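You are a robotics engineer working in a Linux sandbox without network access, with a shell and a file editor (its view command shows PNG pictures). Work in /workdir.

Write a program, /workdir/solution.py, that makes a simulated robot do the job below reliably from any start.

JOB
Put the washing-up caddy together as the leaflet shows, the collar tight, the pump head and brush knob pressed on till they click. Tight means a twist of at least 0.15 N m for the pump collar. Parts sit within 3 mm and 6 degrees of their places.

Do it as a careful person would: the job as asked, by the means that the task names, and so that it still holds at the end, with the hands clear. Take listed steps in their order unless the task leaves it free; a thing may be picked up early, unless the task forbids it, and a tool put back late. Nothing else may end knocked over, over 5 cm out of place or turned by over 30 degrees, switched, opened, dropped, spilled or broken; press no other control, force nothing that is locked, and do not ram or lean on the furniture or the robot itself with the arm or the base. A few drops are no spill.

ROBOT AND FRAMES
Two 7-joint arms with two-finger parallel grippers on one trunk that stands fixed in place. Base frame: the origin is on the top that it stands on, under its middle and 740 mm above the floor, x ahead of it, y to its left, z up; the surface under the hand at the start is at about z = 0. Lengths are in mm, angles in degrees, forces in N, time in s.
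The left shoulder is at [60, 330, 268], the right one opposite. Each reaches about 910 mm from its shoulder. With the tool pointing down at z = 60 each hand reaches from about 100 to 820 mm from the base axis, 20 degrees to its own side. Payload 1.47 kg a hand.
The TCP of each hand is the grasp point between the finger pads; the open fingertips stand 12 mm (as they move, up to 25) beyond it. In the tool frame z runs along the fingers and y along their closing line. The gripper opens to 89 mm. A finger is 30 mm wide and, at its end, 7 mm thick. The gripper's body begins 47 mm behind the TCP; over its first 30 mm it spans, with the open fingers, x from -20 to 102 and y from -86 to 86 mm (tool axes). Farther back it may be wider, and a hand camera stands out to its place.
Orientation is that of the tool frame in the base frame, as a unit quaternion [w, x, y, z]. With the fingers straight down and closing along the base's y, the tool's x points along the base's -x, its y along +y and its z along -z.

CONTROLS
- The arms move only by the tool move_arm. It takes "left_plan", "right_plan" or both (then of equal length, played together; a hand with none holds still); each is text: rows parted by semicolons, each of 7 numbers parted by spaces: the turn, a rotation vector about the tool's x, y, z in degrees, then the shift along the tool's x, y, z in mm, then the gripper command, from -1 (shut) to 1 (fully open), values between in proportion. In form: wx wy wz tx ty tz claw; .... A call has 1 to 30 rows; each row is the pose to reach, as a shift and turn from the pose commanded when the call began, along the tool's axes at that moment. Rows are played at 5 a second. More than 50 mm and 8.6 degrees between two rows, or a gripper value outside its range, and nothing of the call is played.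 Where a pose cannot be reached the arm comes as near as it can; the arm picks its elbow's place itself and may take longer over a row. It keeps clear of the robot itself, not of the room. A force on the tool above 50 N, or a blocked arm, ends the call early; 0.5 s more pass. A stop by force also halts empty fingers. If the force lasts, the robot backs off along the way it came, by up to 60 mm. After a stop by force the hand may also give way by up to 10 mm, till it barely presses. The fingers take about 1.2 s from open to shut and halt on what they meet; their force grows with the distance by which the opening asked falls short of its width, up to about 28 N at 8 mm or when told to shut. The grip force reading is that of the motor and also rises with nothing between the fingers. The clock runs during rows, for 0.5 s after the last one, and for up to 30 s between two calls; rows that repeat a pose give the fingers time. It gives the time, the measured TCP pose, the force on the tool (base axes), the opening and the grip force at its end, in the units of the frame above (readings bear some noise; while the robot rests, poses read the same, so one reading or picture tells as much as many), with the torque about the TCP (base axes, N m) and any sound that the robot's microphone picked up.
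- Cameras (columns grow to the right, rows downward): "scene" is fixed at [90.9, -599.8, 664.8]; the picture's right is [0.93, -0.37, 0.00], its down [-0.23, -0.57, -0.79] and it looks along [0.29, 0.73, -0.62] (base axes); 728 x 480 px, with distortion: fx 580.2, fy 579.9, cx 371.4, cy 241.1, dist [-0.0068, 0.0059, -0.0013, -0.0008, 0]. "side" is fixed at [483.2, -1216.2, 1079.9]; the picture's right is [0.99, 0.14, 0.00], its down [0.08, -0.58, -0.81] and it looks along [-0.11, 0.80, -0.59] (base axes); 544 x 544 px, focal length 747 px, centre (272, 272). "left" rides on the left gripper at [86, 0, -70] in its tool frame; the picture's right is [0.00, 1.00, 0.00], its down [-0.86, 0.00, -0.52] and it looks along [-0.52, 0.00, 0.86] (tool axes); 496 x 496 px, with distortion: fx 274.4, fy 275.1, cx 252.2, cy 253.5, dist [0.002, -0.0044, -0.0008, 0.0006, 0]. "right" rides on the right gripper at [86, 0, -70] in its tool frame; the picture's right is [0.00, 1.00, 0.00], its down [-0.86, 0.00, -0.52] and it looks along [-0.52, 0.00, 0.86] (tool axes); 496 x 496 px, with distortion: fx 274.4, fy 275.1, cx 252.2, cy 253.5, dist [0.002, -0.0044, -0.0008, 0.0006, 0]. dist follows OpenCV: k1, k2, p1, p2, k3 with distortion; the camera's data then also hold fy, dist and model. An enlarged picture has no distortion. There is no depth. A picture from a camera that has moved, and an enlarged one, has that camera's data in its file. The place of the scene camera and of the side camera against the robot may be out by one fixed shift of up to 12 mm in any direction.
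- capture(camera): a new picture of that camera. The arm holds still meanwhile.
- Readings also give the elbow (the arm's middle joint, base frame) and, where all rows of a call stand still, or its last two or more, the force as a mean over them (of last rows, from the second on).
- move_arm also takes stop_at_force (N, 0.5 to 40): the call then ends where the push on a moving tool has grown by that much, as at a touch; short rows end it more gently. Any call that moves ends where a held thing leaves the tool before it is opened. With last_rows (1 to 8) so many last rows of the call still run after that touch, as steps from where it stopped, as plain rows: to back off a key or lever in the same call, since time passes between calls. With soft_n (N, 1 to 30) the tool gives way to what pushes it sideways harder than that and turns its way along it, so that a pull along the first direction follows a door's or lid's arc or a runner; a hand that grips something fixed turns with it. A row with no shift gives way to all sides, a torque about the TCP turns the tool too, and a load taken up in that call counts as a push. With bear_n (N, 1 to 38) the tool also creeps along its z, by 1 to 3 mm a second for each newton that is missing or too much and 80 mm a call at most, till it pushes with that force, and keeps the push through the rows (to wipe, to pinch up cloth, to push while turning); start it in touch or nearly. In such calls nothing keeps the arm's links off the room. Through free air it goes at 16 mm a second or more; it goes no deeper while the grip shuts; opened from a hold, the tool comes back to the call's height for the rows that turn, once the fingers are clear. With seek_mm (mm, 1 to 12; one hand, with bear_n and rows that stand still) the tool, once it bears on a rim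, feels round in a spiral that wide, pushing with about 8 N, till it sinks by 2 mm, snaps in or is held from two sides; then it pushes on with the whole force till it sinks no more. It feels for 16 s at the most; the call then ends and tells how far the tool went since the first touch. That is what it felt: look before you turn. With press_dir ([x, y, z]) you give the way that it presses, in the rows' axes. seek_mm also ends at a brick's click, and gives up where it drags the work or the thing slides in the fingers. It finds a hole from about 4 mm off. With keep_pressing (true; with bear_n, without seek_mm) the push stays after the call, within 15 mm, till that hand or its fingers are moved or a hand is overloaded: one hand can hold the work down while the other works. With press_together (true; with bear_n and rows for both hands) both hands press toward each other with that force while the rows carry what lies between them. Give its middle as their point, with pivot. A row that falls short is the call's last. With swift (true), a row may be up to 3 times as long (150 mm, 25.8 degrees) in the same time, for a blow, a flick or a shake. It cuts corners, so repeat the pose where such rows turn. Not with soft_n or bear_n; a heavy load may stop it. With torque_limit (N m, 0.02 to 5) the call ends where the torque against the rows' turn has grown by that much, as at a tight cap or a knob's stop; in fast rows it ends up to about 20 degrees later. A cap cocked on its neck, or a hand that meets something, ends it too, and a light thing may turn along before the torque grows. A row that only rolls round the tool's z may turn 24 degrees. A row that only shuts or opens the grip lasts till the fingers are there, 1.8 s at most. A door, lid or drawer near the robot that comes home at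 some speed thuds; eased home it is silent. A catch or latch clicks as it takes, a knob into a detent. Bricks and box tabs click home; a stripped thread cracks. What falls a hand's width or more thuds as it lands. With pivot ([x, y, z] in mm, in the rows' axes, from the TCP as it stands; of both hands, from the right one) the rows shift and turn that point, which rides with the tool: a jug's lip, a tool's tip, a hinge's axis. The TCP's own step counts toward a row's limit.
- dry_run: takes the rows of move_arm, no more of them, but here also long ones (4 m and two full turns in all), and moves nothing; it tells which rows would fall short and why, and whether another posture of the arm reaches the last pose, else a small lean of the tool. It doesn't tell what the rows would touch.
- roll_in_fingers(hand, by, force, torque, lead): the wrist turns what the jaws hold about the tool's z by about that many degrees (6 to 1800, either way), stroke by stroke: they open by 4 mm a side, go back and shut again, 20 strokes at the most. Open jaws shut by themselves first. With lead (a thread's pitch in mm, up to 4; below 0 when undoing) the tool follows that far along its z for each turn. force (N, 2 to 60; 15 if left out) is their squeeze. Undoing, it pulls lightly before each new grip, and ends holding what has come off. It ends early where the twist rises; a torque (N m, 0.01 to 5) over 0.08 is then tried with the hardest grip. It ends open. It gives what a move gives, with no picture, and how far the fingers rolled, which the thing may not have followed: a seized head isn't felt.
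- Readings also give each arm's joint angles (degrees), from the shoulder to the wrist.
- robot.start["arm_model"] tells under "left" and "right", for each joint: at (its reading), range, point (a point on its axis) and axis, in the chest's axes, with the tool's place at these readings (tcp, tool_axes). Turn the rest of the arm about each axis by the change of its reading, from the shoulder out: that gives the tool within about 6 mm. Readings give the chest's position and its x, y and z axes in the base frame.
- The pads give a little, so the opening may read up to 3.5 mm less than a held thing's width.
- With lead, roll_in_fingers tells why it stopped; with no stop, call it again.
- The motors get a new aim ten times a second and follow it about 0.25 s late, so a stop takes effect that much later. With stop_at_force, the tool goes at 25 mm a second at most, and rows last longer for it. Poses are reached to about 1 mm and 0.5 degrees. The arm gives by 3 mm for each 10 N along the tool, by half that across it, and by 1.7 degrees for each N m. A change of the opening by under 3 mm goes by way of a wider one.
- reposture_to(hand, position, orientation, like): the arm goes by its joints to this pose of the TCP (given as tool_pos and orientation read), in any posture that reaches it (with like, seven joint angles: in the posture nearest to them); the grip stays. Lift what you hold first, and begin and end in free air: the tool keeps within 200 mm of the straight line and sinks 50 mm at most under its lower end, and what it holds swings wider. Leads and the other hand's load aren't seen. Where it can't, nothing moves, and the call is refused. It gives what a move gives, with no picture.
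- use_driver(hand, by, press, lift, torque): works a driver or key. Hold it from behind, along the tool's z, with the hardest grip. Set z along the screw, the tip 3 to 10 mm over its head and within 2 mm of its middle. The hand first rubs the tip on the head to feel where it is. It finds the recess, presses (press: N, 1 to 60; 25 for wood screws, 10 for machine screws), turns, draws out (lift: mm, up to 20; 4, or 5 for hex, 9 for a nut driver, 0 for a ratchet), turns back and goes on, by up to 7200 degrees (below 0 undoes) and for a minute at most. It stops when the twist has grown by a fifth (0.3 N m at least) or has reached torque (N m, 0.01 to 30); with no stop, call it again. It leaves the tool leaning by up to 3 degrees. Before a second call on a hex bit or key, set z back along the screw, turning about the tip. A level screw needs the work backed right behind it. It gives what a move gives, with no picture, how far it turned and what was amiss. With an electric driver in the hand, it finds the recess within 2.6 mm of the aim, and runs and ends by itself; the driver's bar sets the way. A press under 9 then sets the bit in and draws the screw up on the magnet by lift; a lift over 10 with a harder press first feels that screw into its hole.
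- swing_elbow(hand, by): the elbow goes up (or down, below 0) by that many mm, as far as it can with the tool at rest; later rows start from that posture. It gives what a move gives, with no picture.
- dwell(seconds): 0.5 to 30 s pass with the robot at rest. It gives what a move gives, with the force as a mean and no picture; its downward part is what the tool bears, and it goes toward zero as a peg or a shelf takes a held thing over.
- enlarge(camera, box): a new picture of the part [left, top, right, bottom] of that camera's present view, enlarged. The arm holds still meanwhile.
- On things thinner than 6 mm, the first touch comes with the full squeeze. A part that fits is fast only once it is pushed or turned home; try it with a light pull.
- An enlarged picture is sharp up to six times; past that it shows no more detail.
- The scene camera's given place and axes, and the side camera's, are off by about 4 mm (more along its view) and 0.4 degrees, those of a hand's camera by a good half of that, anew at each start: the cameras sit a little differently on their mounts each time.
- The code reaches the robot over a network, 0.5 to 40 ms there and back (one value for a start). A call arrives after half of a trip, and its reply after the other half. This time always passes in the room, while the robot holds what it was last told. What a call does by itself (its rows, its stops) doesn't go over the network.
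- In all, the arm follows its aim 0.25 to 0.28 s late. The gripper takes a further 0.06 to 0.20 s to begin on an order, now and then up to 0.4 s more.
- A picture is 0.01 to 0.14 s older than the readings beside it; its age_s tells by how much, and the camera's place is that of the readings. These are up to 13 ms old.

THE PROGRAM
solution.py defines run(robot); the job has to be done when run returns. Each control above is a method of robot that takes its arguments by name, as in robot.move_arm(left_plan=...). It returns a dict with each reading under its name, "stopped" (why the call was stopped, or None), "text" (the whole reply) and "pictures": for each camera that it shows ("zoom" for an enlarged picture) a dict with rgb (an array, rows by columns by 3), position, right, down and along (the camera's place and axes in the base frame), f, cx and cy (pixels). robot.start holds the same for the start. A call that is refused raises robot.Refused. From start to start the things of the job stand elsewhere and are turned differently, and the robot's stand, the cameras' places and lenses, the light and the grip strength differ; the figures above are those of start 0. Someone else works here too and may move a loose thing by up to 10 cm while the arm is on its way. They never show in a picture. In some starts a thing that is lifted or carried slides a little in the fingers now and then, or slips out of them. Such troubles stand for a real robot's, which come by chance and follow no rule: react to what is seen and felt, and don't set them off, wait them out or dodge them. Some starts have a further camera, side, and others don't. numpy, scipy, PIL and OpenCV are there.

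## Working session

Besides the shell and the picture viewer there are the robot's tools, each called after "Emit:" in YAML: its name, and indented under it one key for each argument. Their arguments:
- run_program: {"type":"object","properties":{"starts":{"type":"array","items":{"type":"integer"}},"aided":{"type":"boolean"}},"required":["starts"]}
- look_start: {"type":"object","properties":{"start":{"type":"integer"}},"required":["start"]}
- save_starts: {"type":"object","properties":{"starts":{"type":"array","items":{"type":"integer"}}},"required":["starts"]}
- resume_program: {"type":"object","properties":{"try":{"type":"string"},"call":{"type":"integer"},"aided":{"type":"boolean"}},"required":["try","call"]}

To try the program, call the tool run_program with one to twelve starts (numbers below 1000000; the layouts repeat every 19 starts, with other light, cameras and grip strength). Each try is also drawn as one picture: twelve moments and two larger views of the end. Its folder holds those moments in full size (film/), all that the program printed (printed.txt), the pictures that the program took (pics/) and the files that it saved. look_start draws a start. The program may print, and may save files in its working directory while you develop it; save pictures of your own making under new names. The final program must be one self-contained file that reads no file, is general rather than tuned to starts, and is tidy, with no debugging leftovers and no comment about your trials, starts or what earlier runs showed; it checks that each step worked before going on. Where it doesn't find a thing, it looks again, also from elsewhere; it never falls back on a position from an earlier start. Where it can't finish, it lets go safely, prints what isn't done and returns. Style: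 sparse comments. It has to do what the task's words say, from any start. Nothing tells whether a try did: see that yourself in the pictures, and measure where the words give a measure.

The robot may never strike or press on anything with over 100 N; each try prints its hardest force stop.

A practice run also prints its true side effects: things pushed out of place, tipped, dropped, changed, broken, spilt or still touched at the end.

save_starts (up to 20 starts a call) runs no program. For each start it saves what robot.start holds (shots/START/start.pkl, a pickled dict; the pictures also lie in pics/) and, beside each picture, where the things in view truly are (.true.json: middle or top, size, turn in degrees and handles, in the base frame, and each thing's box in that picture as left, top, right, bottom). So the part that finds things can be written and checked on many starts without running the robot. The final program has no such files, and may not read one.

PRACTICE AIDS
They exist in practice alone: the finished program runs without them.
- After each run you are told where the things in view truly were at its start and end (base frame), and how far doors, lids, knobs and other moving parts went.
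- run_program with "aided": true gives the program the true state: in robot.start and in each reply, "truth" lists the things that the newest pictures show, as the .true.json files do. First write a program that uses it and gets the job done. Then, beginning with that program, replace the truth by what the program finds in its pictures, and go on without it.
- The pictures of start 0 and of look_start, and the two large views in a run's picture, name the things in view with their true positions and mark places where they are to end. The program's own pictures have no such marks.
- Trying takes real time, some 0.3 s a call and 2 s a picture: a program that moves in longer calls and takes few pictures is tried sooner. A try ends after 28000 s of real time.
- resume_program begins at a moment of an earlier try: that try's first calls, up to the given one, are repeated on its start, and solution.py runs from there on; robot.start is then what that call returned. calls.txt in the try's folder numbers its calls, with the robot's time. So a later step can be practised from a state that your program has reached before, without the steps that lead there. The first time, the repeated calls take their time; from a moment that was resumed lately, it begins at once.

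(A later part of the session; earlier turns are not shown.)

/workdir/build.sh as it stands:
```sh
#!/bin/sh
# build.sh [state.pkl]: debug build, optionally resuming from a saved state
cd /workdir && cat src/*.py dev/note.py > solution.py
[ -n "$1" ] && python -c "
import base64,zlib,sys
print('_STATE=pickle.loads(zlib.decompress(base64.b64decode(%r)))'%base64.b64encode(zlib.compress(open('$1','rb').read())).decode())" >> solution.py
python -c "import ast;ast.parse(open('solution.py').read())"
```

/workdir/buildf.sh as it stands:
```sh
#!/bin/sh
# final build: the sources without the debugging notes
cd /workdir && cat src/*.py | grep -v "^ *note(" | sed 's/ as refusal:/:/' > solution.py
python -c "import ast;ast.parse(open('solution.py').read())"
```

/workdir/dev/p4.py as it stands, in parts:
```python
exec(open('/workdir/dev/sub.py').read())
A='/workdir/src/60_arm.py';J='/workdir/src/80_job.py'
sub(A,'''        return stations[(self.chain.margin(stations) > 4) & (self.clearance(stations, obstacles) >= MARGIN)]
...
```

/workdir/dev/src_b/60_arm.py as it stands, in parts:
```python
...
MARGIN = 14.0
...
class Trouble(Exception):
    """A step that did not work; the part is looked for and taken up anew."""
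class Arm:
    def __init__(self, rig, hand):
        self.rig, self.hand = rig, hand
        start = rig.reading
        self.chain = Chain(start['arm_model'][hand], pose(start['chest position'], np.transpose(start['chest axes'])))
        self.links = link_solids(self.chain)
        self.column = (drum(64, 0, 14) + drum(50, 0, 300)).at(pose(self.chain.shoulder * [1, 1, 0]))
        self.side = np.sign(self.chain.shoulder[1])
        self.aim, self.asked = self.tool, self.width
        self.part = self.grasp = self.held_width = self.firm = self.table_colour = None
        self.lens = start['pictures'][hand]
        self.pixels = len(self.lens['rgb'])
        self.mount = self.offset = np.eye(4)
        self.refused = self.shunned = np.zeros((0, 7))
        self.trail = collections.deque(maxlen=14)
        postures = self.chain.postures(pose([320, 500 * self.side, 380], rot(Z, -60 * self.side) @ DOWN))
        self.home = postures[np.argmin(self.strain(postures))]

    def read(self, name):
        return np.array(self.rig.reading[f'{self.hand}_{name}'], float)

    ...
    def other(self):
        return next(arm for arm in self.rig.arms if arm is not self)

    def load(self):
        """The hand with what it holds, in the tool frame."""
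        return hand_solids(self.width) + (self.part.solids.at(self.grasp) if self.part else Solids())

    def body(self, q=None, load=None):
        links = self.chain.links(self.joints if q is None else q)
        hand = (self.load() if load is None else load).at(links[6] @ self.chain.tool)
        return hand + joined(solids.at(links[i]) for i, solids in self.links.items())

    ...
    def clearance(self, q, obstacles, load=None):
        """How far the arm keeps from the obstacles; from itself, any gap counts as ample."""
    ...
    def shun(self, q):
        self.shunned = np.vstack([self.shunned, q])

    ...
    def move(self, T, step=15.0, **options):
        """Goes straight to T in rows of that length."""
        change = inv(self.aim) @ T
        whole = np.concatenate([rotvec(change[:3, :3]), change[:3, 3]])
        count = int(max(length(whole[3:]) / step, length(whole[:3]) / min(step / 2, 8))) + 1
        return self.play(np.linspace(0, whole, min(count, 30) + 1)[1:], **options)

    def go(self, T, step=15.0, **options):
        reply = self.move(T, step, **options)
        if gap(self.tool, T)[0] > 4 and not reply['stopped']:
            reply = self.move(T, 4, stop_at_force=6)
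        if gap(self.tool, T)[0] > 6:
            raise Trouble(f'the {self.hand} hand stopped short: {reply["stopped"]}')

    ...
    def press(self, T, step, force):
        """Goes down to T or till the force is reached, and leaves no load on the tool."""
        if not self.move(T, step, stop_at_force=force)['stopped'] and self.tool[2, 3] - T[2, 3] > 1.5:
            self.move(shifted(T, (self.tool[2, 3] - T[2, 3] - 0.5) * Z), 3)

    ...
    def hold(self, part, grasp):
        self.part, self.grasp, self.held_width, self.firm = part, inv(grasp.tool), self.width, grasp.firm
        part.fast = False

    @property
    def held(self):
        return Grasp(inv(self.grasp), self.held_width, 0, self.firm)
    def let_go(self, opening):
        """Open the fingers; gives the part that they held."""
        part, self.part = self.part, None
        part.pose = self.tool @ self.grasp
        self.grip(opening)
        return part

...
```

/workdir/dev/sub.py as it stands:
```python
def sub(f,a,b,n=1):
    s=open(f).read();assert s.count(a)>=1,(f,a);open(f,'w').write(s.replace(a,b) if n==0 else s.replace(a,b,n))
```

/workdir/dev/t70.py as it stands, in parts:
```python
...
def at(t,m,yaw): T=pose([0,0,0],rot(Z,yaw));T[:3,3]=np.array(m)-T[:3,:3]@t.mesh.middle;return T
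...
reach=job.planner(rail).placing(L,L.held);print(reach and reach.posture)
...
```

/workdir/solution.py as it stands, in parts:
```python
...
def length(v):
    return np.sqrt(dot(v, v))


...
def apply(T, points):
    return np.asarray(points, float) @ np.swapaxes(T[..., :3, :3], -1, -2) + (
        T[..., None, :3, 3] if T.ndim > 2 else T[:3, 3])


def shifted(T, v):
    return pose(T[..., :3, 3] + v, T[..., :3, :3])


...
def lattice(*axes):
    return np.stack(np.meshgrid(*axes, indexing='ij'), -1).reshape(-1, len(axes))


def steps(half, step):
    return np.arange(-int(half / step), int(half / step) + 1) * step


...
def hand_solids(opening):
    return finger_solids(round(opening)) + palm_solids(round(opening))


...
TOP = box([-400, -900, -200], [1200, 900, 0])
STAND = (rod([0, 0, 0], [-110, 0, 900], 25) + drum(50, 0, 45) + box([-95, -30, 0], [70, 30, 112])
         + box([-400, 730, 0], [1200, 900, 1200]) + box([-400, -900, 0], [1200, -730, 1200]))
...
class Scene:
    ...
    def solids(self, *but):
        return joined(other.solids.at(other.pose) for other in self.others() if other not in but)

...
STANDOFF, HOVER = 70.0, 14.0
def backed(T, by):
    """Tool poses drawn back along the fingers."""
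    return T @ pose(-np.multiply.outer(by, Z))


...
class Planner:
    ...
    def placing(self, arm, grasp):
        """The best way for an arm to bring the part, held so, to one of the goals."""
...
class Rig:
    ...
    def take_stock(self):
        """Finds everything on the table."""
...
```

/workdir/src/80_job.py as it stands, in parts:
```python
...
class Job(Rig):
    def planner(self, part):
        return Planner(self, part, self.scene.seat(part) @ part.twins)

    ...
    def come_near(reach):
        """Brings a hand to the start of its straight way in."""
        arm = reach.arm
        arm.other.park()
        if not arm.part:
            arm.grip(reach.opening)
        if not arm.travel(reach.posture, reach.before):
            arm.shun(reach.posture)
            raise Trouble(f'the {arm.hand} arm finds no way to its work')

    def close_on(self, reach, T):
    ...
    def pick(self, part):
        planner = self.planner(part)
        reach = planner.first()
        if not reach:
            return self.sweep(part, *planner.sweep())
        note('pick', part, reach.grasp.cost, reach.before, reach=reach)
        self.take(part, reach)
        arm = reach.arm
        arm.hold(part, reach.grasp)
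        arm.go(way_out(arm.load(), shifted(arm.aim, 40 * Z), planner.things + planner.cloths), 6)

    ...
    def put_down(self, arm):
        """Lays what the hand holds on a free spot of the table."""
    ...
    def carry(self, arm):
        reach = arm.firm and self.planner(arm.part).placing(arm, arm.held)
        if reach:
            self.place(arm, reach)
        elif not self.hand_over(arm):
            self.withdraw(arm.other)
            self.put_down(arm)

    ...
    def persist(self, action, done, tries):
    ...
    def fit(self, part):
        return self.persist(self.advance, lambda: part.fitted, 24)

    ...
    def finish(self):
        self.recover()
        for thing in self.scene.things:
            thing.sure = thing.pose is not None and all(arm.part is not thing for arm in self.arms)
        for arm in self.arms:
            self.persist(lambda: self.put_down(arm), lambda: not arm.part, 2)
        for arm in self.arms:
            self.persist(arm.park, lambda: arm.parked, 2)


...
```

```bash
cd /workdir; cp -r src dev/src_c; python - <<'E'
exec(open('dev/sub.py').read())
sub('src/60_arm.py',"""        self.trail = collections.deque(maxlen=14)
""","""        self.trail, self.balks = collections.deque(maxlen=14), 0
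""")
sub('src/60_arm.py',"""        part.fast = False

    @property
    def held""","""        part.fast, self.balks = False, 0

    @property
    def held""")
sub('src/80_job.py',"""            arm.shun(reach.posture)
            raise Trouble(f'the {arm.hand} arm finds no way to its work')""","""            arm.shun(reach.posture)
            arm.balks += 1
            raise Trouble(f'the {arm.hand} arm finds no way to its work')""")
sub('src/80_job.py',"""        if not reach:
            raise Trouble(f'there is no room to put the {part.name} down')
        self.come_near(reach)
        arm.press(shifted(reach.grasp.tool, -12 * Z), 5, 4)
        arm.let_go(min(arm.held_width + 20, 89))
        arm.go(backed(arm.aim, STANDOFF), 10)
""","""        if not reach or arm.balks > 3:
            return self.lower(arm)
        self.come_near(reach)
        self.release(arm, shifted(reach.grasp.tool, -12 * Z))

    def lower(self, arm):
        \"\"\"Sets what the hand holds straight down on the nearest free spot, when the arm has no other way.\"\"\"
        taken = self.scene.solids() + self.scene.cloths + STAND + arm.column + arm.other.column + arm.other.body()
        height = apply(arm.tool @ arm.grasp, arm.part.mesh.vertices)[:, 2].min()
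        down = -min(height + 12, arm.body(load=hand_solids(arm.width)).clearance(TOP, 900) - 2) * Z
        runs = lattice(steps(150, 30), steps(150, 30), [0])
        ways = np.concatenate([np.linspace(0, runs, 7), np.linspace(runs, runs + down, 7)])
        room = arm.load().at(shifted(arm.tool, ways)).clearance(taken, MARGIN).min(0)
        arm.move(shifted(arm.aim, runs[np.argmax(room - 0.02 * length(runs))]), 5, stop_at_force=5)
        self.release(arm, shifted(arm.aim, down))

    @staticmethod
    def release(arm, lowest):
        arm.press(lowest, 5, 4)
        arm.let_go(min(arm.held_width + 20, 89))
        arm.go(backed(arm.aim, STANDOFF), 10)
""")
sub('src/80_job.py',"reach = arm.firm and self.planner(arm.part).placing(arm, arm.held)","reach = arm.firm and arm.balks < 2 and self.planner(arm.part).placing(arm, arm.held)")
sub('src/80_job.py',"lambda: part.fitted, 24)","lambda: part.fitted, 36)")
sub('src/80_job.py',"""            self.persist(lambda: self.put_down(arm), lambda: not arm.part, 2)
""","""            for action in (self.put_down, self.lower):
                self.persist(lambda: action(arm), lambda: not arm.part, 2)
""")
E
diff -r dev/src_c src | head -5; sed -i 's#^if reach: t=time.*#L.move=lambda T,*a,**k:_print("move",T[:3,3],a,k);job.release=lambda a,T:_print("release",T[:3,3]);job.lower(L)#' dev/t70.py; cd dev; python t70.py | tail -3; rm -f notes.txt; cd ..; ./build.sh dev/s139.pkl; cat >> solution.py <<'E'
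def _only(self):
    self.take_stock()
Job.assemble=_only
E
```

```text
diff -r dev/src_c/60_arm.py src/60_arm.py
29c29
<         self.trail = collections.deque(maxlen=14)
---
>         self.trail, self.balks = collections.deque(maxlen=14), 0
[-159.6  101.1  -56.4  169.8   45.3   33.4  -13. ]
move [189.  127.9 195.1] (5,) {'stop_at_force': 5}
release [189.   97.9 109.9]
```

Emit:
resume_program:
  try: "052_start139"
  call: 441

```text
start 139: the program ran to its end; ended at 990 s after 9 calls; force stops 0; side effects: none; picture: runs/055_start139/film.png
truly, at the start (base frame, mm): caddy base middle [361.0, 84.0, 18.0], turned 94.0 degrees; square soap bottle middle [149.0, 424.0, 53.0], turned -67.0 degrees; soap pump middle [336.0, 289.0, 74.0], turned -98.0 degrees; sponge grate middle [197.0, -95.0, 40.0], turned -177.0 degrees; brush head middle [286.0, -120.0, 44.0], turned -21.0 degrees; cloth rail middle [355.0, -146.0, 67.0], turned 2.0 degrees; pump collar middle [183.0, 204.0, 9.0], turned 160.0 degrees; pump head middle [388.0, 249.0, 12.0], turned -167.0 degrees; brush knob middle [322.0, -204.0, 43.0], turned -77.0 degrees; leaflet middle [557.0, 65.0, 133.0], turned -90.0 degrees; rail packing middle [275.0, -150.0, 12.0], turned -88.0 degrees; pump packing middle [287.0, 336.0, 24.0], turned -98.0 degrees; yellow baby t-shirt middle [373.0, -379.0, 23.0], its own corners (two of the hem, then the upper outer ends) [[429.0, -428.0, 35.0], [277.0, -430.0, 2.0], [359.0, -284.0, 1.0], [448.0, -411.0, 27.0]], the middle of its top edge [440.0, -425.0, 2.0], 25% lying open; red baby t-shirt middle [373.0, 567.0, 20.0], its own corners (two of the hem, then the upper outer ends) [[329.0, 588.0, 1.0], [361.0, 584.0, 2.0], [311.0,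 597.0, 3.0], [403.0, 513.0, 1.0]], the middle of its top edge [380.0, 636.0, 2.0], 28% lying open
truly, at the end (base frame, mm): caddy base middle [361.0, 84.0, 18.0], turned 94.0 degrees; square soap bottle middle [375.0, 5.0, 59.0], turned 4.0 degrees; soap pump middle [375.0, 5.0, 77.0], turned -108.0 degrees; sponge grate middle [370.0, 85.0, 37.0], turned 94.0 degrees; brush head middle [364.0, 164.0, 43.0], turned 15.0 degrees; cloth rail middle [180.0, 60.0, 3.0], turned 0.0 degrees; pump collar middle [375.0, 5.0, 103.0], turned 166.0 degrees; pump head middle [375.0, 15.0, 136.0], turned 93.0 degrees; brush knob middle [364.0, 164.0, 73.0], turned -44.0 degrees; red baby t-shirt middle [373.0, 567.0, 20.0], its own corners (two of the hem, then the upper outer ends) [[329.0, 588.0, 1.0], [361.0, 584.0, 2.0], [311.0, 597.0, 3.0], [403.0, 513.0, 1.0]], the middle of its top edge [380.0, 636.0, 2.0], 28% lying open; yellow baby t-shirt middle [373.0, -379.0, 23.0], its own corners (two of the hem, then the upper outer ends) [[429.0, -428.0, 35.0], [277.0, -430.0, 2.0], [359.0, -284.0, 1.0], [448.0, -411.0, 27.0]], the middle of its top edge [440.0, -425.0, 2.0], 25% lying open; pump packing middle [287.0, 336.0, 24.0], turned -98.0 degrees
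Not done: rail
```

```bash
cd /workdir; cp dev/final_c.py solution.py; d=$(ls -d runs/* | tail -1); echo $d; cut -c1-260 $d/notes.txt | head -40; cut -c1-200 $d/trace.txt | tail -30
```

```text
runs/055_start139
>> Not done: rail
c1 reposture_to hand=left like=[ 41. -95. 103. 165.  16.  60.  -4.] | l [189.4, 98.1, 219.6] w6.1 F[-0.8, 0.3, -1.8]
c2 reposture_to hand=left like=[ 40. -92.  64. 167.   1.  57. -11.] | l [202.4, 108.3, 310.5] w6.1 F[-0.2, 0.2, -0.8]
c3 reposture_to hand=left like=[ 49. -50.  31. 163.   0.  44. -22.] | l [187.0, 35.2, 221.6] w6.1 F[-0.4, 0.0, -1.4]
c4 reposture_to hand=left like=[ 58.  -9.  -2. 158.  -0.  31. -33.] | l [238.3, 59.0, 65.1] w6.1 F[0.5, 0.0, -1.1]
c5 move_arm stop_at_force=4 | l [238.8, 58.7, 25.0] w6.1 F[0.1, 1.0, 0.8] STOP stopped in row 10 (left hand): the force on the tool changed
c6 move_arm  | l [238.9, 58.6, 25.3] w26.3 F[-0.5, -0.9, 1.8]
c7 move_arm  | l [238.1, 59.3, 94.7] w26.3 F[0.3, 0.1, -0.7]
c8 reposture_to hand=left like=[ 12. -23.   0. 139.  -0.  64.  27.] | l [404.9, 258.6, 232.2] w26.3 F[-0.1, -0.9, 0.9]
c9 reposture_to hand=left like=[-33. -31.  -0. 121.  -0.  91.  87.] | l [319.7, 500.1, 379.7] w26.3 F[-0.3, -1.0, 0.7]
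```

```bash
cd /workdir; ./build.sh dev/s139.pkl; cat >> solution.py <<'E'
def _only(self):
    self.take_stock()
def _no(self,arm): raise Trouble('forced')
Job.assemble=_only;Job.put_down=_no
E
```

```text
(no output)
```

Emit:
resume_program:
  try: "052_start139"
  call: 441

```text
start 139: the program ran to its end; ended at 1001 s after 11 calls; force stops 0; side effects: none; picture: runs/056_start139/film.png
truly, at the start (base frame, mm): caddy base middle [361.0, 84.0, 18.0], turned 94.0 degrees; square soap bottle middle [149.0, 424.0, 53.0], turned -67.0 degrees; soap pump middle [336.0, 289.0, 74.0], turned -98.0 degrees; sponge grate middle [197.0, -95.0, 40.0], turned -177.0 degrees; brush head middle [286.0, -120.0, 44.0], turned -21.0 degrees; cloth rail middle [355.0, -146.0, 67.0], turned 2.0 degrees; pump collar middle [183.0, 204.0, 9.0], turned 160.0 degrees; pump head middle [388.0, 249.0, 12.0], turned -167.0 degrees; brush knob middle [322.0, -204.0, 43.0], turned -77.0 degrees; leaflet middle [557.0, 65.0, 133.0], turned -90.0 degrees; rail packing middle [275.0, -150.0, 12.0], turned -88.0 degrees; pump packing middle [287.0, 336.0, 24.0], turned -98.0 degrees; yellow baby t-shirt middle [373.0, -379.0, 23.0], its own corners (two of the hem, then the upper outer ends) [[429.0, -428.0, 35.0], [277.0, -430.0, 2.0], [359.0, -284.0, 1.0], [448.0, -411.0, 27.0]], the middle of its top edge [440.0, -425.0, 2.0], 25% lying open; red baby t-shirt middle [373.0, 567.0, 20.0], its own corners (two of the hem, then the upper outer ends) [[329.0, 588.0, 1.0], [361.0, 584.0, 2.0], [311.0, 597.0, 3.0], [403.0, 513.0, 1.0]], the middle of its top edge [380.0, 636.0, 2.0], 28% lying open
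truly, at the end (base frame, mm): caddy base middle [361.0, 84.0, 18.0], turned 94.0 degrees; square soap bottle middle [375.0, 5.0, 59.0], turned 4.0 degrees; soap pump middle [375.0, 5.0, 77.0], turned -108.0 degrees; sponge grate middle [370.0, 85.0, 37.0], turned 94.0 degrees; brush head middle [364.0, 164.0, 43.0], turned 15.0 degrees; cloth rail middle [263.0, 162.0, 22.0], turned -8.0 degrees; pump collar middle [375.0, 5.0, 103.0], turned 166.0 degrees; pump head middle [375.0, 15.0, 136.0], turned 93.0 degrees; brush knob middle [364.0, 164.0, 73.0], turned -44.0 degrees; red baby t-shirt middle [373.0, 567.0, 20.0], its own corners (two of the hem, then the upper outer ends) [[329.0, 588.0, 1.0], [361.0, 584.0, 2.0], [311.0, 597.0, 3.0], [403.0, 513.0, 1.0]], the middle of its top edge [380.0, 636.0, 2.0], 28% lying open; yellow baby t-shirt middle [373.0, -379.0, 23.0], its own corners (two of the hem, then the upper outer ends) [[429.0, -428.0, 35.0], [277.0, -430.0, 2.0], [359.0, -284.0, 1.0], [448.0, -411.0, 27.0]], the middle of its top edge [440.0, -425.0, 2.0], 25% lying open; pump packing middle [287.0, 336.0, 24.0], turned -98.0 degrees
Trying again: forced
Trying again: forced
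Trying again: the left arm finds no way back
Not done: rail
```

```bash
cd /workdir; ./buildf.sh; cp solution.py dev/final_d.py; diff dev/final_c.py solution.py; awk 'length>120' solution.py | wc -l; python -m pyflakes solution.py 2>&1 | head; cp dev/final_c.py solution.py; d=$(ls -d runs/* | tail -1); echo $d; cut -c1-260 $d/notes.txt | head -40; cut -c1-200 $d/trace.txt | tail -30
```

```text
1108c1108
<         self.trail = collections.deque(maxlen=14)
---
>         self.trail, self.balks = collections.deque(maxlen=14), 0
1364c1364
<         part.fast = False
---
>         part.fast, self.balks = False, 0
1854a1855
>             arm.balks += 1
1960,1961c1961,1962
<         if not reach:
<             raise Trouble(f'there is no room to put the {part.name} down')
---
>         if not reach or arm.balks > 3:
>             return self.lower(arm)
1963c1964,1979
<         arm.press(shifted(reach.grasp.tool, -12 * Z), 5, 4)
---
>         self.release(arm, shifted(reach.grasp.tool, -12 * Z))
> 
>     def lower(self, arm):
>         """Sets what the hand holds straight down on the nearest free spot, when the arm has no other way."""
>         taken = self.scene.solids() + self.scene.cloths + STAND + arm.column + arm.other.column + arm.other.body()
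>         height = apply(arm.tool @ arm.grasp, arm.part.mesh.vertices)[:, 2].min()
>         down = -min(height + 12, arm.body(load=hand_solids(arm.width)).clearance(TOP, 900) - 2) * Z
>         runs = lattice(steps(150, 30), steps(150, 30), [0])
>         ways = np.concatenate([np.linspace(0, runs, 7), np.linspace(runs, runs + down, 7)])
>         room = arm.load().at(shifted(arm.tool, ways)).clearance(taken, MARGIN).min(0)
>         arm.move(shifted(arm.aim, runs[np.argmax(room - 0.02 * length(runs))]), 5, stop_at_force=5)
>         self.release(arm, shifted(arm.aim, down))
> 
>     @staticmethod
>     def release(arm, lowest):
>         arm.press(lowest, 5, 4)
2130c2146
<         reach = arm.firm and self.planner(arm.part).placing(arm, arm.held)
---
>         reach = arm.firm and arm.balks < 2 and self.planner(arm.part).placing(arm, arm.held)
2186c2202
<         return self.persist(self.advance, lambda: part.fitted, 24)
---
>         return self.persist(self.advance, lambda: part.fitted, 36)
2202c2218,2219
<             self.persist(lambda: self.put_down(arm), lambda: not arm.part, 2)
---
>             for action in (self.put_down, self.lower):
>                 self.persist(lambda: action(arm), lambda: not arm.part, 2)
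0
python3.13: No module named pyflakes
runs/056_start139
>> Trying again: forced
>> Trying again: forced
>> Trying again: the left arm finds no way back
>> Not done: rail
c1 move_arm stop_at_force=5 | l [189.0, 128.8, 194.8] w6.1 F[-0.8, 0.3, -1.8]
c2 move_arm stop_at_force=4 | l [190.2, 128.8, 123.6] w6.1 F[0.1, 0.0, 0.5] STOP stopped in row 17 (left hand): the force on the tool changed
c3 move_arm  | l [189.5, 127.9, 123.5] w26.1 F[0.6, 0.3, -0.2]
c4 move_arm  | l [121.0, 123.3, 125.4] w26.1 F[0.0, -0.3, -0.3]
c5 move_arm  | l [120.7, 123.7, 235.5] w26.1 F[1.2, 0.5, 0.0]
c6 reposture_to hand=left like=[ 62. -62.  71. 149. -38. 100.  33.] | l [74.6, 141.4, 397.7] w26.1 F[0.9, -0.3, 1.0]
c7 reposture_to hand=left like=[ 70. -85.  58. 141. -46. 112.  23.] | l [25.1, 272.9, 514.2] w26.1 F[-0.1, -0.4, -0.3]
c8 reposture_to hand=left like=[ 92. -58.  50. 140. -51. 153.  62.] | l [53.0, 356.8, 507.4] w26.1 F[0.5, 0.0, -0.2]
c9 reposture_to hand=left like=[ 51. -49.  33. 133. -34. 132.  71.] | l [140.7, 281.3, 442.7] w26.1 F[0.6, -0.3, 0.4]
c10 reposture_to hand=left like=[  9. -40.  17. 127. -17. 111.  79.] | l [252.9, 313.1, 382.6] w26.1 F[0.0, 0.0, 0.2]
c11 reposture_to hand=left like=[-33. -31.  -0. 121.  -0.  91.  87.] | l [320.8, 499.7, 379.5] w26.1 F[-0.4, 0.4, -0.4]
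```

```bash
cd /workdir; cp dev/final_d.py solution.py
```

```text
(no output)
```

Emit:
run_program:
  starts: [149,150,151,152,153]

```text
start 149: the program ran to its end; ended at 621 s after 318 calls; force stops 0; side effects: none; picture: runs/057_start149/film.png
truly, at the start (base frame, mm): caddy base middle [347.0, 91.0, 18.0], turned 14.0 degrees; square soap bottle middle [156.0, 408.0, 26.0], turned -11.0 degrees; soap pump middle [410.0, 330.0, 74.0], turned -90.0 degrees; sponge grate middle [255.0, -102.0, 40.0], turned -96.0 degrees; brush head middle [339.0, -71.0, 44.0], turned -96.0 degrees; cloth rail middle [399.0, -117.0, 67.0], turned -6.0 degrees; pump collar middle [335.0, 247.0, 9.0], turned -74.0 degrees; pump head middle [336.0, 402.0, 26.0], turned -90.0 degrees; brush knob middle [334.0, -178.0, 43.0], turned 15.0 degrees; rail packing middle [319.0, -109.0, 12.0], turned -96.0 degrees; pump packing middle [355.0, 370.0, 24.0], turned -90.0 degrees; leaflet middle [596.0, 97.0, 133.0], turned -88.0 degrees; yellow baby t-shirt middle [423.0, -329.0, 23.0], its own corners (two of the hem, then the upper outer ends) [[479.0, -378.0, 35.0], [327.0, -380.0, 2.0], [409.0, -234.0, 1.0], [498.0, -361.0, 27.0]], the middle of its top edge [489.0, -375.0, 2.0], 25% lying open
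truly, at the end (base frame, mm): caddy base middle [347.0, 91.0, 18.0], turned 14.0 degrees; square soap bottle middle [271.0, 62.0, 59.0], turned -76.0 degrees; soap pump middle [270.0, 62.0, 77.0], turned -91.0 degrees; sponge grate middle [349.0, 82.0, 37.0], turned -166.0 degrees; brush head middle [427.0, 101.0, 43.0], turned -94.0 degrees; cloth rail middle [366.0, 135.0, 76.0], turned 104.0 degrees; pump collar middle [271.0, 62.0, 103.0], turned -102.0 degrees; pump head middle [280.0, 64.0, 136.0], turned 14.0 degrees; brush knob middle [427.0, 101.0, 73.0], turned 14.0 degrees; red baby t-shirt middle [423.0, 617.0, 20.0], its own corners (two of the hem, then the upper outer ends) [[379.0, 638.0, 1.0], [411.0, 634.0, 2.0], [361.0, 647.0, 3.0], [453.0, 563.0, 1.0]], the middle of its top edge [430.0, 686.0, 2.0], 28% lying open; pump packing middle [355.0, 370.0, 24.0], turned -90.0 degrees; yellow baby t-shirt middle [423.0, -329.0, 23.0], its own corners (two of the hem, then the upper outer ends) [[479.0, -378.0, 35.0], [327.0, -380.0, 2.0], [409.0, -234.0, 1.0], [498.0, -361.0, 27.0]], the middle of its top edge [489.0, -375.0, 2.0], 25% lying open
The caddy is put together.

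start 150: the program ran to its end; ended at 677 s after 350 calls; force stops 0; side effects: none; picture: runs/057_start150/film.png
truly, at the start (base frame, mm): caddy base middle [240.0, -28.0, 18.0], turned 4.0 degrees; square soap bottle middle [443.0, 156.0, 48.0], turned 145.0 degrees; soap pump middle [388.0, 242.0, 74.0], turned -93.0 degrees; sponge grate middle [299.0, -232.0, 40.0], turned -90.0 degrees; brush head middle [379.0, -192.0, 44.0], turned -90.0 degrees; cloth rail middle [444.0, -231.0, 67.0], turned 0.0 degrees; pump collar middle [438.0, 233.0, 23.0], turned -177.0 degrees; pump head middle [225.0, 131.0, 12.0], turned 138.0 degrees; brush knob middle [394.0, -276.0, 43.0], turned 150.0 degrees; leaflet middle [615.0, 30.0, 133.0], turned -90.0 degrees; pump packing middle [336.0, 285.0, 24.0], turned -93.0 degrees; rail packing middle [364.0, -232.0, 12.0], turned -90.0 degrees; yellow baby t-shirt middle [423.0, -429.0, 23.0], its own corners (two of the hem, then the upper outer ends) [[479.0, -478.0, 35.0], [327.0, -480.0, 2.0], [409.0, -334.0, 1.0], [498.0, -461.0, 27.0]], the middle of its top edge [490.0, -475.0, 2.0], 25% lying open; red baby t-shirt middle [423.0, 517.0, 20.0], its own corners (two of the hem, then the upper outer ends) [[379.0, 538.0, 1.0], [411.0, 534.0, 2.0], [361.0, 547.0, 3.0], [453.0, 463.0, 1.0]], the middle of its top edge [430.0, 586.0, 2.0], 28% lying open
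truly, at the end (base frame, mm): caddy base middle [240.0, -28.0, 18.0], turned 4.0 degrees; square soap bottle middle [161.0, -42.0, 59.0], turned -176.0 degrees; soap pump middle [161.0, -41.0, 77.0], turned -109.0 degrees; sponge grate middle [241.0, -36.0, 37.0], turned -176.0 degrees; brush head middle [321.0, -31.0, 43.0], turned -72.0 degrees; cloth rail middle [268.0, 12.0, 76.0], turned -86.0 degrees; pump collar middle [161.0, -42.0, 103.0], turned 124.0 degrees; pump head middle [170.0, -41.0, 136.0], turned 3.0 degrees; brush knob middle [321.0, -31.0, 73.0], turned 154.0 degrees; red baby t-shirt middle [423.0, 517.0, 20.0], its own corners (two of the hem, then the upper outer ends) [[379.0, 538.0, 1.0], [411.0, 534.0, 2.0], [361.0, 547.0, 3.0], [453.0, 463.0, 1.0]], the middle of its top edge [430.0, 586.0, 2.0], 28% lying open; yellow baby t-shirt middle [423.0, -429.0, 23.0], its own corners (two of the hem, then the upper outer ends) [[479.0, -478.0, 35.0], [327.0, -480.0, 2.0], [409.0, -334.0, 1.0], [498.0, -461.0, 27.0]], the middle of its top edge [490.0, -475.0, 2.0], 25% lying open; pump packing middle [336.0, 285.0, 24.0], turned -93.0 degrees
Trying again: the fingers did not close on the part
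Trying again: the grate slipped out of the fingers
The caddy is put together.

start 151: the program ran to its end; ended at 590 s after 311 calls; force stops 0; side effects: none; picture: runs/057_start151/film.png
truly, at the start (base frame, mm): caddy base middle [212.0, 24.0, 18.0], turned 169.0 degrees; square soap bottle middle [150.0, 270.0, 48.0], turned -128.0 degrees; soap pump middle [361.0, 230.0, 74.0], turned -90.0 degrees; sponge grate middle [217.0, -231.0, 40.0], turned -91.0 degrees; brush head middle [296.0, -212.0, 44.0], turned 73.0 degrees; cloth rail middle [362.0, -235.0, 67.0], turned -1.0 degrees; pump collar middle [383.0, -1.0, 9.0], turned -157.0 degrees; pump head middle [265.0, 207.0, 26.0], turned -13.0 degrees; brush knob middle [296.0, -273.0, 43.0], turned -91.0 degrees; yellow baby t-shirt middle [373.0, -430.0, 23.0], its own corners (two of the hem, then the upper outer ends) [[429.0, -478.0, 35.0], [277.0, -480.0, 2.0], [359.0, -334.0, 1.0], [448.0, -461.0, 27.0]], the middle of its top edge [439.0, -475.0, 2.0], 25% lying open; leaflet middle [535.0, 51.0, 133.0], turned -89.0 degrees; rail packing middle [282.0, -233.0, 12.0], turned -91.0 degrees; pump packing middle [305.0, 270.0, 24.0], turned -90.0 degrees
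truly, at the end (base frame, mm): caddy base middle [212.0, 24.0, 18.0], turned 169.0 degrees; square soap bottle middle [292.0, 18.0, 59.0], turned -101.0 degrees; soap pump middle [293.0, 18.0, 77.0], turned -137.0 degrees; sponge grate middle [215.0, 33.0, 37.0], turned -11.0 degrees; brush head middle [136.0, 47.0, 43.0], turned 107.0 degrees; cloth rail middle [176.0, -6.0, 76.0], turned 80.0 degrees; pump collar middle [292.0, 18.0, 103.0], turned -147.0 degrees; pump head middle [283.0, 20.0, 137.0], turned 169.0 degrees; brush knob middle [136.0, 47.0, 73.0], turned -86.0 degrees; red baby t-shirt middle [373.0, 517.0, 20.0], its own corners (two of the hem, then the upper outer ends) [[329.0, 538.0, 1.0], [361.0, 534.0, 2.0], [311.0, 547.0, 3.0], [404.0, 463.0, 1.0]], the middle of its top edge [381.0, 586.0, 2.0], 28% lying open; yellow baby t-shirt middle [373.0, -430.0, 23.0], its own corners (two of the hem, then the upper outer ends) [[429.0, -478.0, 35.0], [277.0, -480.0, 2.0], [359.0, -334.0, 1.0], [448.0, -461.0, 27.0]], the middle of its top edge [439.0, -475.0, 2.0], 25% lying open; pump packing middle [305.0, 270.0, 24.0], turned -90.0 degrees
Trying again: the left arm finds no way back
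The caddy is put together.

start 152: the program ran to its end; ended at 653 s after 348 calls; force stops 0; side effects: none; picture: runs/057_start152/film.png
truly, at the start (base frame, mm): caddy base middle [212.0, 70.0, 18.0], turned 131.0 degrees; square soap bottle middle [464.0, 155.0, 48.0], turned 136.0 degrees; soap pump middle [410.0, 280.0, 74.0], turned -90.0 degrees; sponge grate middle [308.0, -220.0, 40.0], turned -84.0 degrees; brush head middle [386.0, -136.0, 44.0], turned -94.0 degrees; cloth rail middle [448.0, -180.0, 67.0], turned -4.0 degrees; pump collar middle [401.0, 416.0, 16.0], turned 165.0 degrees; pump head middle [285.0, 442.0, 12.0], turned -94.0 degrees; brush knob middle [390.0, -234.0, 43.0], turned 160.0 degrees; pump packing middle [355.0, 320.0, 24.0], turned -90.0 degrees; rail packing middle [369.0, -175.0, 12.0], turned -94.0 degrees; leaflet middle [615.0, 80.0, 133.0], turned -90.0 degrees; red baby t-shirt middle [423.0, 567.0, 20.0], its own corners (two of the hem, then the upper outer ends) [[379.0, 588.0, 1.0], [411.0, 584.0, 2.0], [361.0, 597.0, 3.0], [453.0, 513.0, 1.0]], the middle of its top edge [430.0, 636.0, 2.0], 28% lying open; yellow baby t-shirt middle [423.0, -379.0, 23.0], its own corners (two of the hem, then the upper outer ends) [[479.0, -428.0, 35.0], [327.0, -430.0, 2.0], [409.0, -284.0, 1.0], [498.0, -411.0, 27.0]], the middle of its top edge [490.0, -425.0, 2.0], 25% lying open
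truly, at the end (base frame, mm): caddy base middle [212.0, 70.0, 18.0], turned 131.0 degrees; square soap bottle middle [271.0, 16.0, 59.0], turned 41.0 degrees; soap pump middle [271.0, 16.0, 77.0], turned -86.0 degrees; sponge grate middle [219.0, 77.0, 37.0], turned -49.0 degrees; brush head middle [167.0, 136.0, 43.0], turned -67.0 degrees; cloth rail middle [163.0, 68.0, 76.0], turned 41.0 degrees; pump collar middle [271.0, 16.0, 103.0], turned 99.0 degrees; pump head middle [265.0, 23.0, 137.0], turned 130.0 degrees; brush knob middle [167.0, 136.0, 73.0], turned 160.0 degrees; red baby t-shirt middle [423.0, 566.0, 19.0], its own corners (two of the hem, then the upper outer ends) [[379.0, 588.0, 1.0], [411.0, 584.0, 2.0], [361.0, 597.0, 3.0], [453.0, 513.0, 1.0]], the middle of its top edge [430.0, 635.0, 2.0], 28% lying open; yellow baby t-shirt middle [423.0, -379.0, 23.0], its own corners (two of the hem, then the upper outer ends) [[479.0, -428.0, 35.0], [327.0, -430.0, 2.0], [409.0, -284.0, 1.0], [498.0, -411.0, 27.0]], the middle of its top edge [490.0, -425.0, 2.0], 25% lying open; pump packing middle [356.0, 320.0, 24.0], turned -90.0 degrees
Trying again: the bottle is not where it was
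The caddy is put together.

start 153: the program ran to its end; ended at 558 s after 298 calls; force stops 0; side effects: none; picture: runs/057_start153/film.png
truly, at the start (base frame, mm): caddy base middle [217.0, -26.0, 18.0], turned -170.0 degrees; square soap bottle middle [338.0, 326.0, 62.0], turned -179.0 degrees; soap pump middle [360.0, 230.0, 74.0], turned -90.0 degrees; sponge grate middle [236.0, -219.0, 40.0], turned -86.0 degrees; brush head middle [313.0, -174.0, 44.0], turned -86.0 degrees; cloth rail middle [381.0, -209.0, 67.0], turned 4.0 degrees; pump collar middle [253.0, 193.0, 23.0], turned 91.0 degrees; pump head middle [307.0, 268.0, 26.0], turned 172.0 degrees; brush knob middle [319.0, -253.0, 43.0], turned -86.0 degrees; rail packing middle [301.0, -214.0, 12.0], turned -86.0 degrees; leaflet middle [548.0, 72.0, 133.0], turned -94.0 degrees; yellow baby t-shirt middle [373.0, -429.0, 23.0], its own corners (two of the hem, then the upper outer ends) [[429.0, -478.0, 35.0], [277.0, -480.0, 2.0], [359.0, -334.0, 1.0], [448.0, -461.0, 27.0]], the middle of its top edge [440.0, -475.0, 2.0], 25% lying open; pump packing middle [305.0, 270.0, 24.0], turned -90.0 degrees
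truly, at the end (base frame, mm): caddy base middle [217.0, -26.0, 18.0], turned -170.0 degrees; square soap bottle middle [294.0, -3.0, 59.0], turned 100.0 degrees; soap pump middle [294.0, -2.0, 77.0], turned -94.0 degrees; sponge grate middle [215.0, -17.0, 37.0], turned -169.0 degrees; brush head middle [135.0, -32.0, 43.0], turned -88.0 degrees; cloth rail middle [193.0, -67.0, 76.0], turned -80.0 degrees; pump collar middle [294.0, -3.0, 103.0], turned 44.0 degrees; pump head middle [285.0, -4.0, 137.0], turned -168.0 degrees; brush knob middle [135.0, -32.0, 73.0], turned -91.0 degrees; red baby t-shirt middle [373.0, 517.0, 20.0], its own corners (two of the hem, then the upper outer ends) [[329.0, 538.0, 1.0], [361.0, 534.0, 2.0], [311.0, 547.0, 3.0], [403.0, 463.0, 1.0]], the middle of its top edge [380.0, 586.0, 2.0], 28% lying open; yellow baby t-shirt middle [373.0, -429.0, 23.0], its own corners (two of the hem, then the upper outer ends) [[429.0, -478.0, 35.0], [277.0, -480.0, 2.0], [359.0, -334.0, 1.0], [448.0, -461.0, 27.0]], the middle of its top edge [440.0, -475.0, 2.0], 25% lying open; pump packing middle [305.0, 270.0, 24.0], turned -90.0 degrees
The caddy is put together.
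```

Emit:
run_program:
  starts: [154,155,156,157,158]

```text
start 154: the program ran to its end; ended at 587 s after 305 calls; force stops 0; side effects: none; picture: runs/058_start154/film.png
truly, at the start (base frame, mm): caddy base middle [330.0, -13.0, 18.0], turned -87.0 degrees; square soap bottle middle [152.0, 173.0, 48.0], turned 6.0 degrees; soap pump middle [369.0, 189.0, 74.0], turned -92.0 degrees; sponge grate middle [257.0, -280.0, 40.0], turned 21.0 degrees; brush head middle [354.0, -205.0, 44.0], turned 54.0 degrees; cloth rail middle [408.0, -259.0, 67.0], turned 2.0 degrees; pump collar middle [307.0, 365.0, 9.0], turned -15.0 degrees; pump head middle [217.0, -72.0, 12.0], turned 134.0 degrees; brush knob middle [345.0, -302.0, 43.0], turned -88.0 degrees; leaflet middle [558.0, 56.0, 133.0], turned -87.0 degrees; pump packing middle [316.0, 232.0, 24.0], turned -92.0 degrees; rail packing middle [328.0, -263.0, 12.0], turned -88.0 degrees; yellow baby t-shirt middle [373.0, -479.0, 23.0], its own corners (two of the hem, then the upper outer ends) [[429.0, -528.0, 35.0], [277.0, -530.0, 2.0], [359.0, -384.0, 1.0], [448.0, -511.0, 27.0]], the middle of its top edge [440.0, -525.0, 2.0], 25% lying open; red baby t-shirt middle [373.0, 467.0, 20.0], its own corners (two of the hem, then the upper outer ends) [[329.0, 488.0, 1.0], [361.0, 484.0, 2.0], [311.0, 497.0, 3.0], [404.0, 413.0, 1.0]], the middle of its top edge [380.0, 536.0, 2.0], 28% lying open
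truly, at the end (base frame, mm): caddy base middle [330.0, -13.0, 18.0], turned -87.0 degrees; square soap bottle middle [317.0, 67.0, 59.0], turned -87.0 degrees; soap pump middle [317.0, 67.0, 77.0], turned -88.0 degrees; sponge grate middle [321.0, -13.0, 37.0], turned -88.0 degrees; brush head middle [325.0, -93.0, 43.0], turned 29.0 degrees; cloth rail middle [369.0, -41.0, 76.0], turned -178.0 degrees; pump collar middle [317.0, 67.0, 103.0], turned -170.0 degrees; pump head middle [318.0, 57.0, 136.0], turned -88.0 degrees; brush knob middle [325.0, -93.0, 73.0], turned -87.0 degrees; yellow baby t-shirt middle [373.0, -479.0, 23.0], its own corners (two of the hem, then the upper outer ends) [[429.0, -528.0, 35.0], [277.0, -530.0, 2.0], [359.0, -384.0, 1.0], [448.0, -511.0, 27.0]], the middle of its top edge [440.0, -525.0, 2.0], 25% lying open; red baby t-shirt middle [373.0, 467.0, 20.0], its own corners (two of the hem, then the upper outer ends) [[329.0, 488.0, 1.0], [361.0, 484.0, 2.0], [311.0, 497.0, 3.0], [404.0, 413.0, 1.0]], the middle of its top edge [380.0, 536.0, 2.0], 28% lying open; rail packing middle [328.0, -263.0, 12.0], turned -88.0 degrees
The caddy is put together.

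start 155: the program ran to its end; ended at 542 s after 298 calls; force stops 0; side effects: none; picture: runs/058_start155/film.png
truly, at the start (base frame, mm): caddy base middle [258.0, 7.0, 18.0], turned -9.0 degrees; square soap bottle middle [351.0, 273.0, 62.0], turned 72.0 degrees; soap pump middle [422.0, 199.0, 74.0], turned -81.0 degrees; sponge grate middle [297.0, -274.0, 40.0], turned -91.0 degrees; brush head middle [377.0, -236.0, 44.0], turned -91.0 degrees; cloth rail middle [441.0, -278.0, 67.0], turned -1.0 degrees; pump collar middle [270.0, 245.0, 23.0], turned 174.0 degrees; pump head middle [488.0, 12.0, 12.0], turned 81.0 degrees; brush knob middle [375.0, -337.0, 43.0], turned 138.0 degrees; rail packing middle [361.0, -276.0, 12.0], turned -91.0 degrees; leaflet middle [615.0, -20.0, 133.0], turned -90.0 degrees; pump packing middle [360.0, 230.0, 24.0], turned -81.0 degrees; yellow baby t-shirt middle [423.0, -479.0, 23.0], its own corners (two of the hem, then the upper outer ends) [[479.0, -528.0, 35.0], [327.0, -530.0, 2.0], [409.0, -384.0, 1.0], [498.0, -511.0, 27.0]], the middle of its top edge [490.0, -525.0, 2.0], 25% lying open
truly, at the end (base frame, mm): caddy base middle [258.0, 7.0, 18.0], turned -9.0 degrees; square soap bottle middle [178.0, 11.0, 59.0], turned -9.0 degrees; soap pump middle [178.0, 11.0, 77.0], turned -94.0 degrees; sponge grate middle [257.0, -3.0, 37.0], turned 171.0 degrees; brush head middle [336.0, -15.0, 43.0], turned -84.0 degrees; cloth rail middle [294.0, 40.0, 76.0], turned -99.0 degrees; pump collar middle [178.0, 11.0, 103.0], turned 147.0 degrees; pump head middle [187.0, 9.0, 136.0], turned -9.0 degrees; brush knob middle [336.0, -15.0, 73.0], turned 142.0 degrees; yellow baby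 t-shirt middle [423.0, -479.0, 23.0], its own corners (two of the hem, then the upper outer ends) [[479.0, -528.0, 35.0], [327.0, -530.0, 2.0], [409.0, -384.0, 1.0], [498.0, -511.0, 27.0]], the middle of its top edge [490.0, -525.0, 2.0], 25% lying open; red baby t-shirt middle [423.0, 467.0, 20.0], its own corners (two of the hem, then the upper outer ends) [[379.0, 488.0, 1.0], [411.0, 484.0, 2.0], [361.0, 497.0, 3.0], [454.0, 413.0, 1.0]], the middle of its top edge [430.0, 536.0, 2.0], 28% lying open; rail packing middle [361.0, -276.0, 12.0], turned -91.0 degrees
The caddy is put together.

start 156: the program ran to its end; ended at 630 s after 341 calls; force stops 0; side effects: none; picture: runs/058_start156/film.png
truly, at the start (base frame, mm): caddy base middle [255.0, 19.0, 18.0], turned -2.0 degrees; square soap bottle middle [210.0, 269.0, 48.0], turned -95.0 degrees; soap pump middle [408.0, 233.0, 74.0], turned -87.0 degrees; sponge grate middle [281.0, -223.0, 40.0], turned -86.0 degrees; brush head middle [358.0, -177.0, 44.0], turned -86.0 degrees; cloth rail middle [426.0, -212.0, 67.0], turned 4.0 degrees; pump collar middle [481.0, 320.0, 9.0], turned 131.0 degrees; pump head middle [284.0, 350.0, 26.0], turned 64.0 degrees; brush knob middle [391.0, -281.0, 43.0], turned 148.0 degrees; rail packing middle [346.0, -218.0, 12.0], turned -86.0 degrees; pump packing middle [351.0, 270.0, 24.0], turned -87.0 degrees; leaflet middle [592.0, 39.0, 133.0], turned -88.0 degrees; yellow baby t-shirt middle [423.0, -430.0, 23.0], its own corners (two of the hem, then the upper outer ends) [[479.0, -478.0, 35.0], [327.0, -480.0, 2.0], [409.0, -334.0, 1.0], [498.0, -461.0, 27.0]], the middle of its top edge [489.0, -475.0, 2.0], 25% lying open
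truly, at the end (base frame, mm): caddy base middle [255.0, 19.0, 18.0], turned -2.0 degrees; square soap bottle middle [174.0, 13.0, 59.0], turned -92.0 degrees; soap pump middle [174.0, 13.0, 77.0], turned -95.0 degrees; sponge grate middle [255.0, 9.0, 37.0], turned 178.0 degrees; brush head middle [334.0, 7.0, 43.0], turned -75.0 degrees; cloth rail middle [287.0, 55.0, 76.0], turned -92.0 degrees; pump collar middle [174.0, 13.0, 103.0], turned 26.0 degrees; pump head middle [184.0, 13.0, 136.0], turned -2.0 degrees; brush knob middle [334.0, 7.0, 73.0], turned 146.0 degrees; red baby t-shirt middle [423.0, 517.0, 20.0], its own corners (two of the hem, then the upper outer ends) [[379.0, 538.0, 1.0], [411.0, 534.0, 2.0], [361.0, 547.0, 3.0], [454.0, 463.0, 1.0]], the middle of its top edge [431.0, 586.0, 2.0], 28% lying open; yellow baby t-shirt middle [423.0, -430.0, 23.0], its own corners (two of the hem, then the upper outer ends) [[479.0, -478.0, 35.0], [327.0, -480.0, 2.0], [409.0, -334.0, 1.0], [498.0, -461.0, 27.0]], the middle of its top edge [489.0, -475.0, 2.0], 25% lying open; pump packing middle [351.0, 270.0, 24.0], turned -87.0 degrees
Trying again: the pump slipped out of the fingers
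Trying again: the left arm was stopped on its way: stopped (left hand): the held thing left the tool; the commanded pose is now the measured one
The caddy is put together.

start 157: the program ran to its end; ended at 689 s after 362 calls; force stops 0; side effects: none; picture: runs/058_start157/film.png
truly, at the start (base frame, mm): caddy base middle [301.0, -26.0, 18.0], turned 120.0 degrees; square soap bottle middle [352.0, 273.0, 62.0], turned 58.0 degrees; soap pump middle [410.0, 180.0, 74.0], turned -90.0 degrees; sponge grate middle [281.0, -255.0, 40.0], turned -91.0 degrees; brush head middle [361.0, -216.0, 44.0], turned -91.0 degrees; cloth rail middle [426.0, -257.0, 67.0], turned -1.0 degrees; pump collar middle [275.0, 348.0, 9.0], turned -135.0 degrees; pump head middle [333.0, 137.0, 26.0], turned 0.0 degrees; brush knob middle [360.0, -296.0, 43.0], turned -91.0 degrees; pump packing middle [355.0, 220.0, 24.0], turned -90.0 degrees; rail packing middle [346.0, -256.0, 12.0], turned -91.0 degrees; leaflet middle [591.0, -8.0, 133.0], turned -87.0 degrees; red baby t-shirt middle [423.0, 467.0, 20.0], its own corners (two of the hem, then the upper outer ends) [[379.0, 488.0, 1.0], [411.0, 484.0, 2.0], [361.0, 497.0, 3.0], [454.0, 413.0, 1.0]], the middle of its top edge [430.0, 536.0, 2.0], 28% lying open; yellow baby t-shirt middle [423.0, -479.0, 23.0], its own corners (two of the hem, then the upper outer ends) [[479.0, -528.0, 35.0], [327.0, -530.0, 2.0], [409.0, -384.0, 1.0], [498.0, -511.0, 27.0]], the middle of its top edge [490.0, -525.0, 2.0], 25% lying open
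truly, at the end (base frame, mm): caddy base middle [301.0, -26.0, 18.0], turned 120.0 degrees; square soap bottle middle [349.0, -91.0, 59.0], turned 30.0 degrees; soap pump middle [349.0, -91.0, 77.0], turned -94.0 degrees; sponge grate middle [309.0, -22.0, 37.0], turned -60.0 degrees; brush head middle [268.0, 47.0, 43.0], turned -125.0 degrees; cloth rail middle [255.0, -18.0, 76.0], turned -150.0 degrees; pump collar middle [349.0, -91.0, 103.0], turned -132.0 degrees; pump head middle [344.0, -83.0, 136.0], turned 119.0 degrees; brush knob middle [268.0, 47.0, 73.0], turned -89.0 degrees; yellow baby t-shirt middle [423.0, -479.0, 23.0], its own corners (two of the hem, then the upper outer ends) [[479.0, -528.0, 35.0], [327.0, -530.0, 2.0], [409.0, -384.0, 1.0], [498.0, -511.0, 27.0]], the middle of its top edge [490.0, -525.0, 2.0], 25% lying open; red baby t-shirt middle [423.0, 467.0, 20.0], its own corners (two of the hem, then the upper outer ends) [[379.0, 488.0, 1.0], [411.0, 484.0, 2.0], [361.0, 497.0, 3.0], [454.0, 413.0, 1.0]], the middle of its top edge [430.0, 536.0, 2.0], 28% lying open; rail packing middle [346.0, -256.0, 12.0], turned -91.0 degrees
Trying again: the pump is not where it was
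The caddy is put together.

start 158: the program ran to its end; ended at 583 s after 301 calls; force stops 0; side effects: none; picture: runs/058_start158/film.png
truly, at the start (base frame, mm): caddy base middle [361.0, 84.0, 18.0], turned 94.0 degrees; square soap bottle middle [149.0, 424.0, 53.0], turned -67.0 degrees; soap pump middle [336.0, 289.0, 74.0], turned -98.0 degrees; sponge grate middle [197.0, -95.0, 40.0], turned -177.0 degrees; brush head middle [286.0, -120.0, 44.0], turned -21.0 degrees; cloth rail middle [355.0, -146.0, 67.0], turned 2.0 degrees; pump collar middle [183.0, 204.0, 9.0], turned 160.0 degrees; pump head middle [388.0, 249.0, 12.0], turned -167.0 degrees; brush knob middle [322.0, -204.0, 43.0], turned -77.0 degrees; rail packing middle [275.0, -150.0, 12.0], turned -88.0 degrees; pump packing middle [287.0, 336.0, 24.0], turned -98.0 degrees; leaflet middle [557.0, 64.0, 133.0], turned -90.0 degrees; yellow baby t-shirt middle [373.0, -380.0, 23.0], its own corners (two of the hem, then the upper outer ends) [[429.0, -428.0, 35.0], [277.0, -430.0, 2.0], [359.0, -284.0, 1.0], [448.0, -411.0, 27.0]], the middle of its top edge [439.0, -425.0, 2.0], 25% lying open; red baby t-shirt middle [373.0, 567.0, 20.0], its own corners (two of the hem, then the upper outer ends) [[329.0, 588.0, 1.0], [361.0, 584.0, 2.0], [311.0, 597.0, 3.0], [404.0, 513.0, 1.0]], the middle of its top edge [381.0, 636.0, 2.0], 28% lying open
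truly, at the end (base frame, mm): caddy base middle [361.0, 84.0, 18.0], turned 94.0 degrees; square soap bottle middle [375.0, 5.0, 59.0], turned -86.0 degrees; soap pump middle [375.0, 4.0, 77.0], turned -109.0 degrees; sponge grate middle [370.0, 85.0, 37.0], turned -86.0 degrees; brush head middle [365.0, 164.0, 43.0], turned -64.0 degrees; cloth rail middle [321.0, 112.0, 76.0], turned 4.0 degrees; pump collar middle [375.0, 5.0, 103.0], turned -80.0 degrees; pump head middle [375.0, 14.0, 137.0], turned 94.0 degrees; brush knob middle [365.0, 164.0, 73.0], turned -43.0 degrees; red baby t-shirt middle [373.0, 567.0, 20.0], its own corners (two of the hem, then the upper outer ends) [[329.0, 588.0, 1.0], [361.0, 584.0, 2.0], [311.0, 597.0, 3.0], [404.0, 513.0, 1.0]], the middle of its top edge [381.0, 636.0, 2.0], 28% lying open; yellow baby t-shirt middle [373.0, -380.0, 23.0], its own corners (two of the hem, then the upper outer ends) [[429.0, -428.0, 35.0], [277.0, -430.0, 2.0], [359.0, -284.0, 1.0], [448.0, -411.0, 27.0]], the middle of its top edge [439.0, -425.0, 2.0], 25% lying open; pump packing middle [288.0, 336.0, 24.0], turned -98.0 degrees
The caddy is put together.
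```

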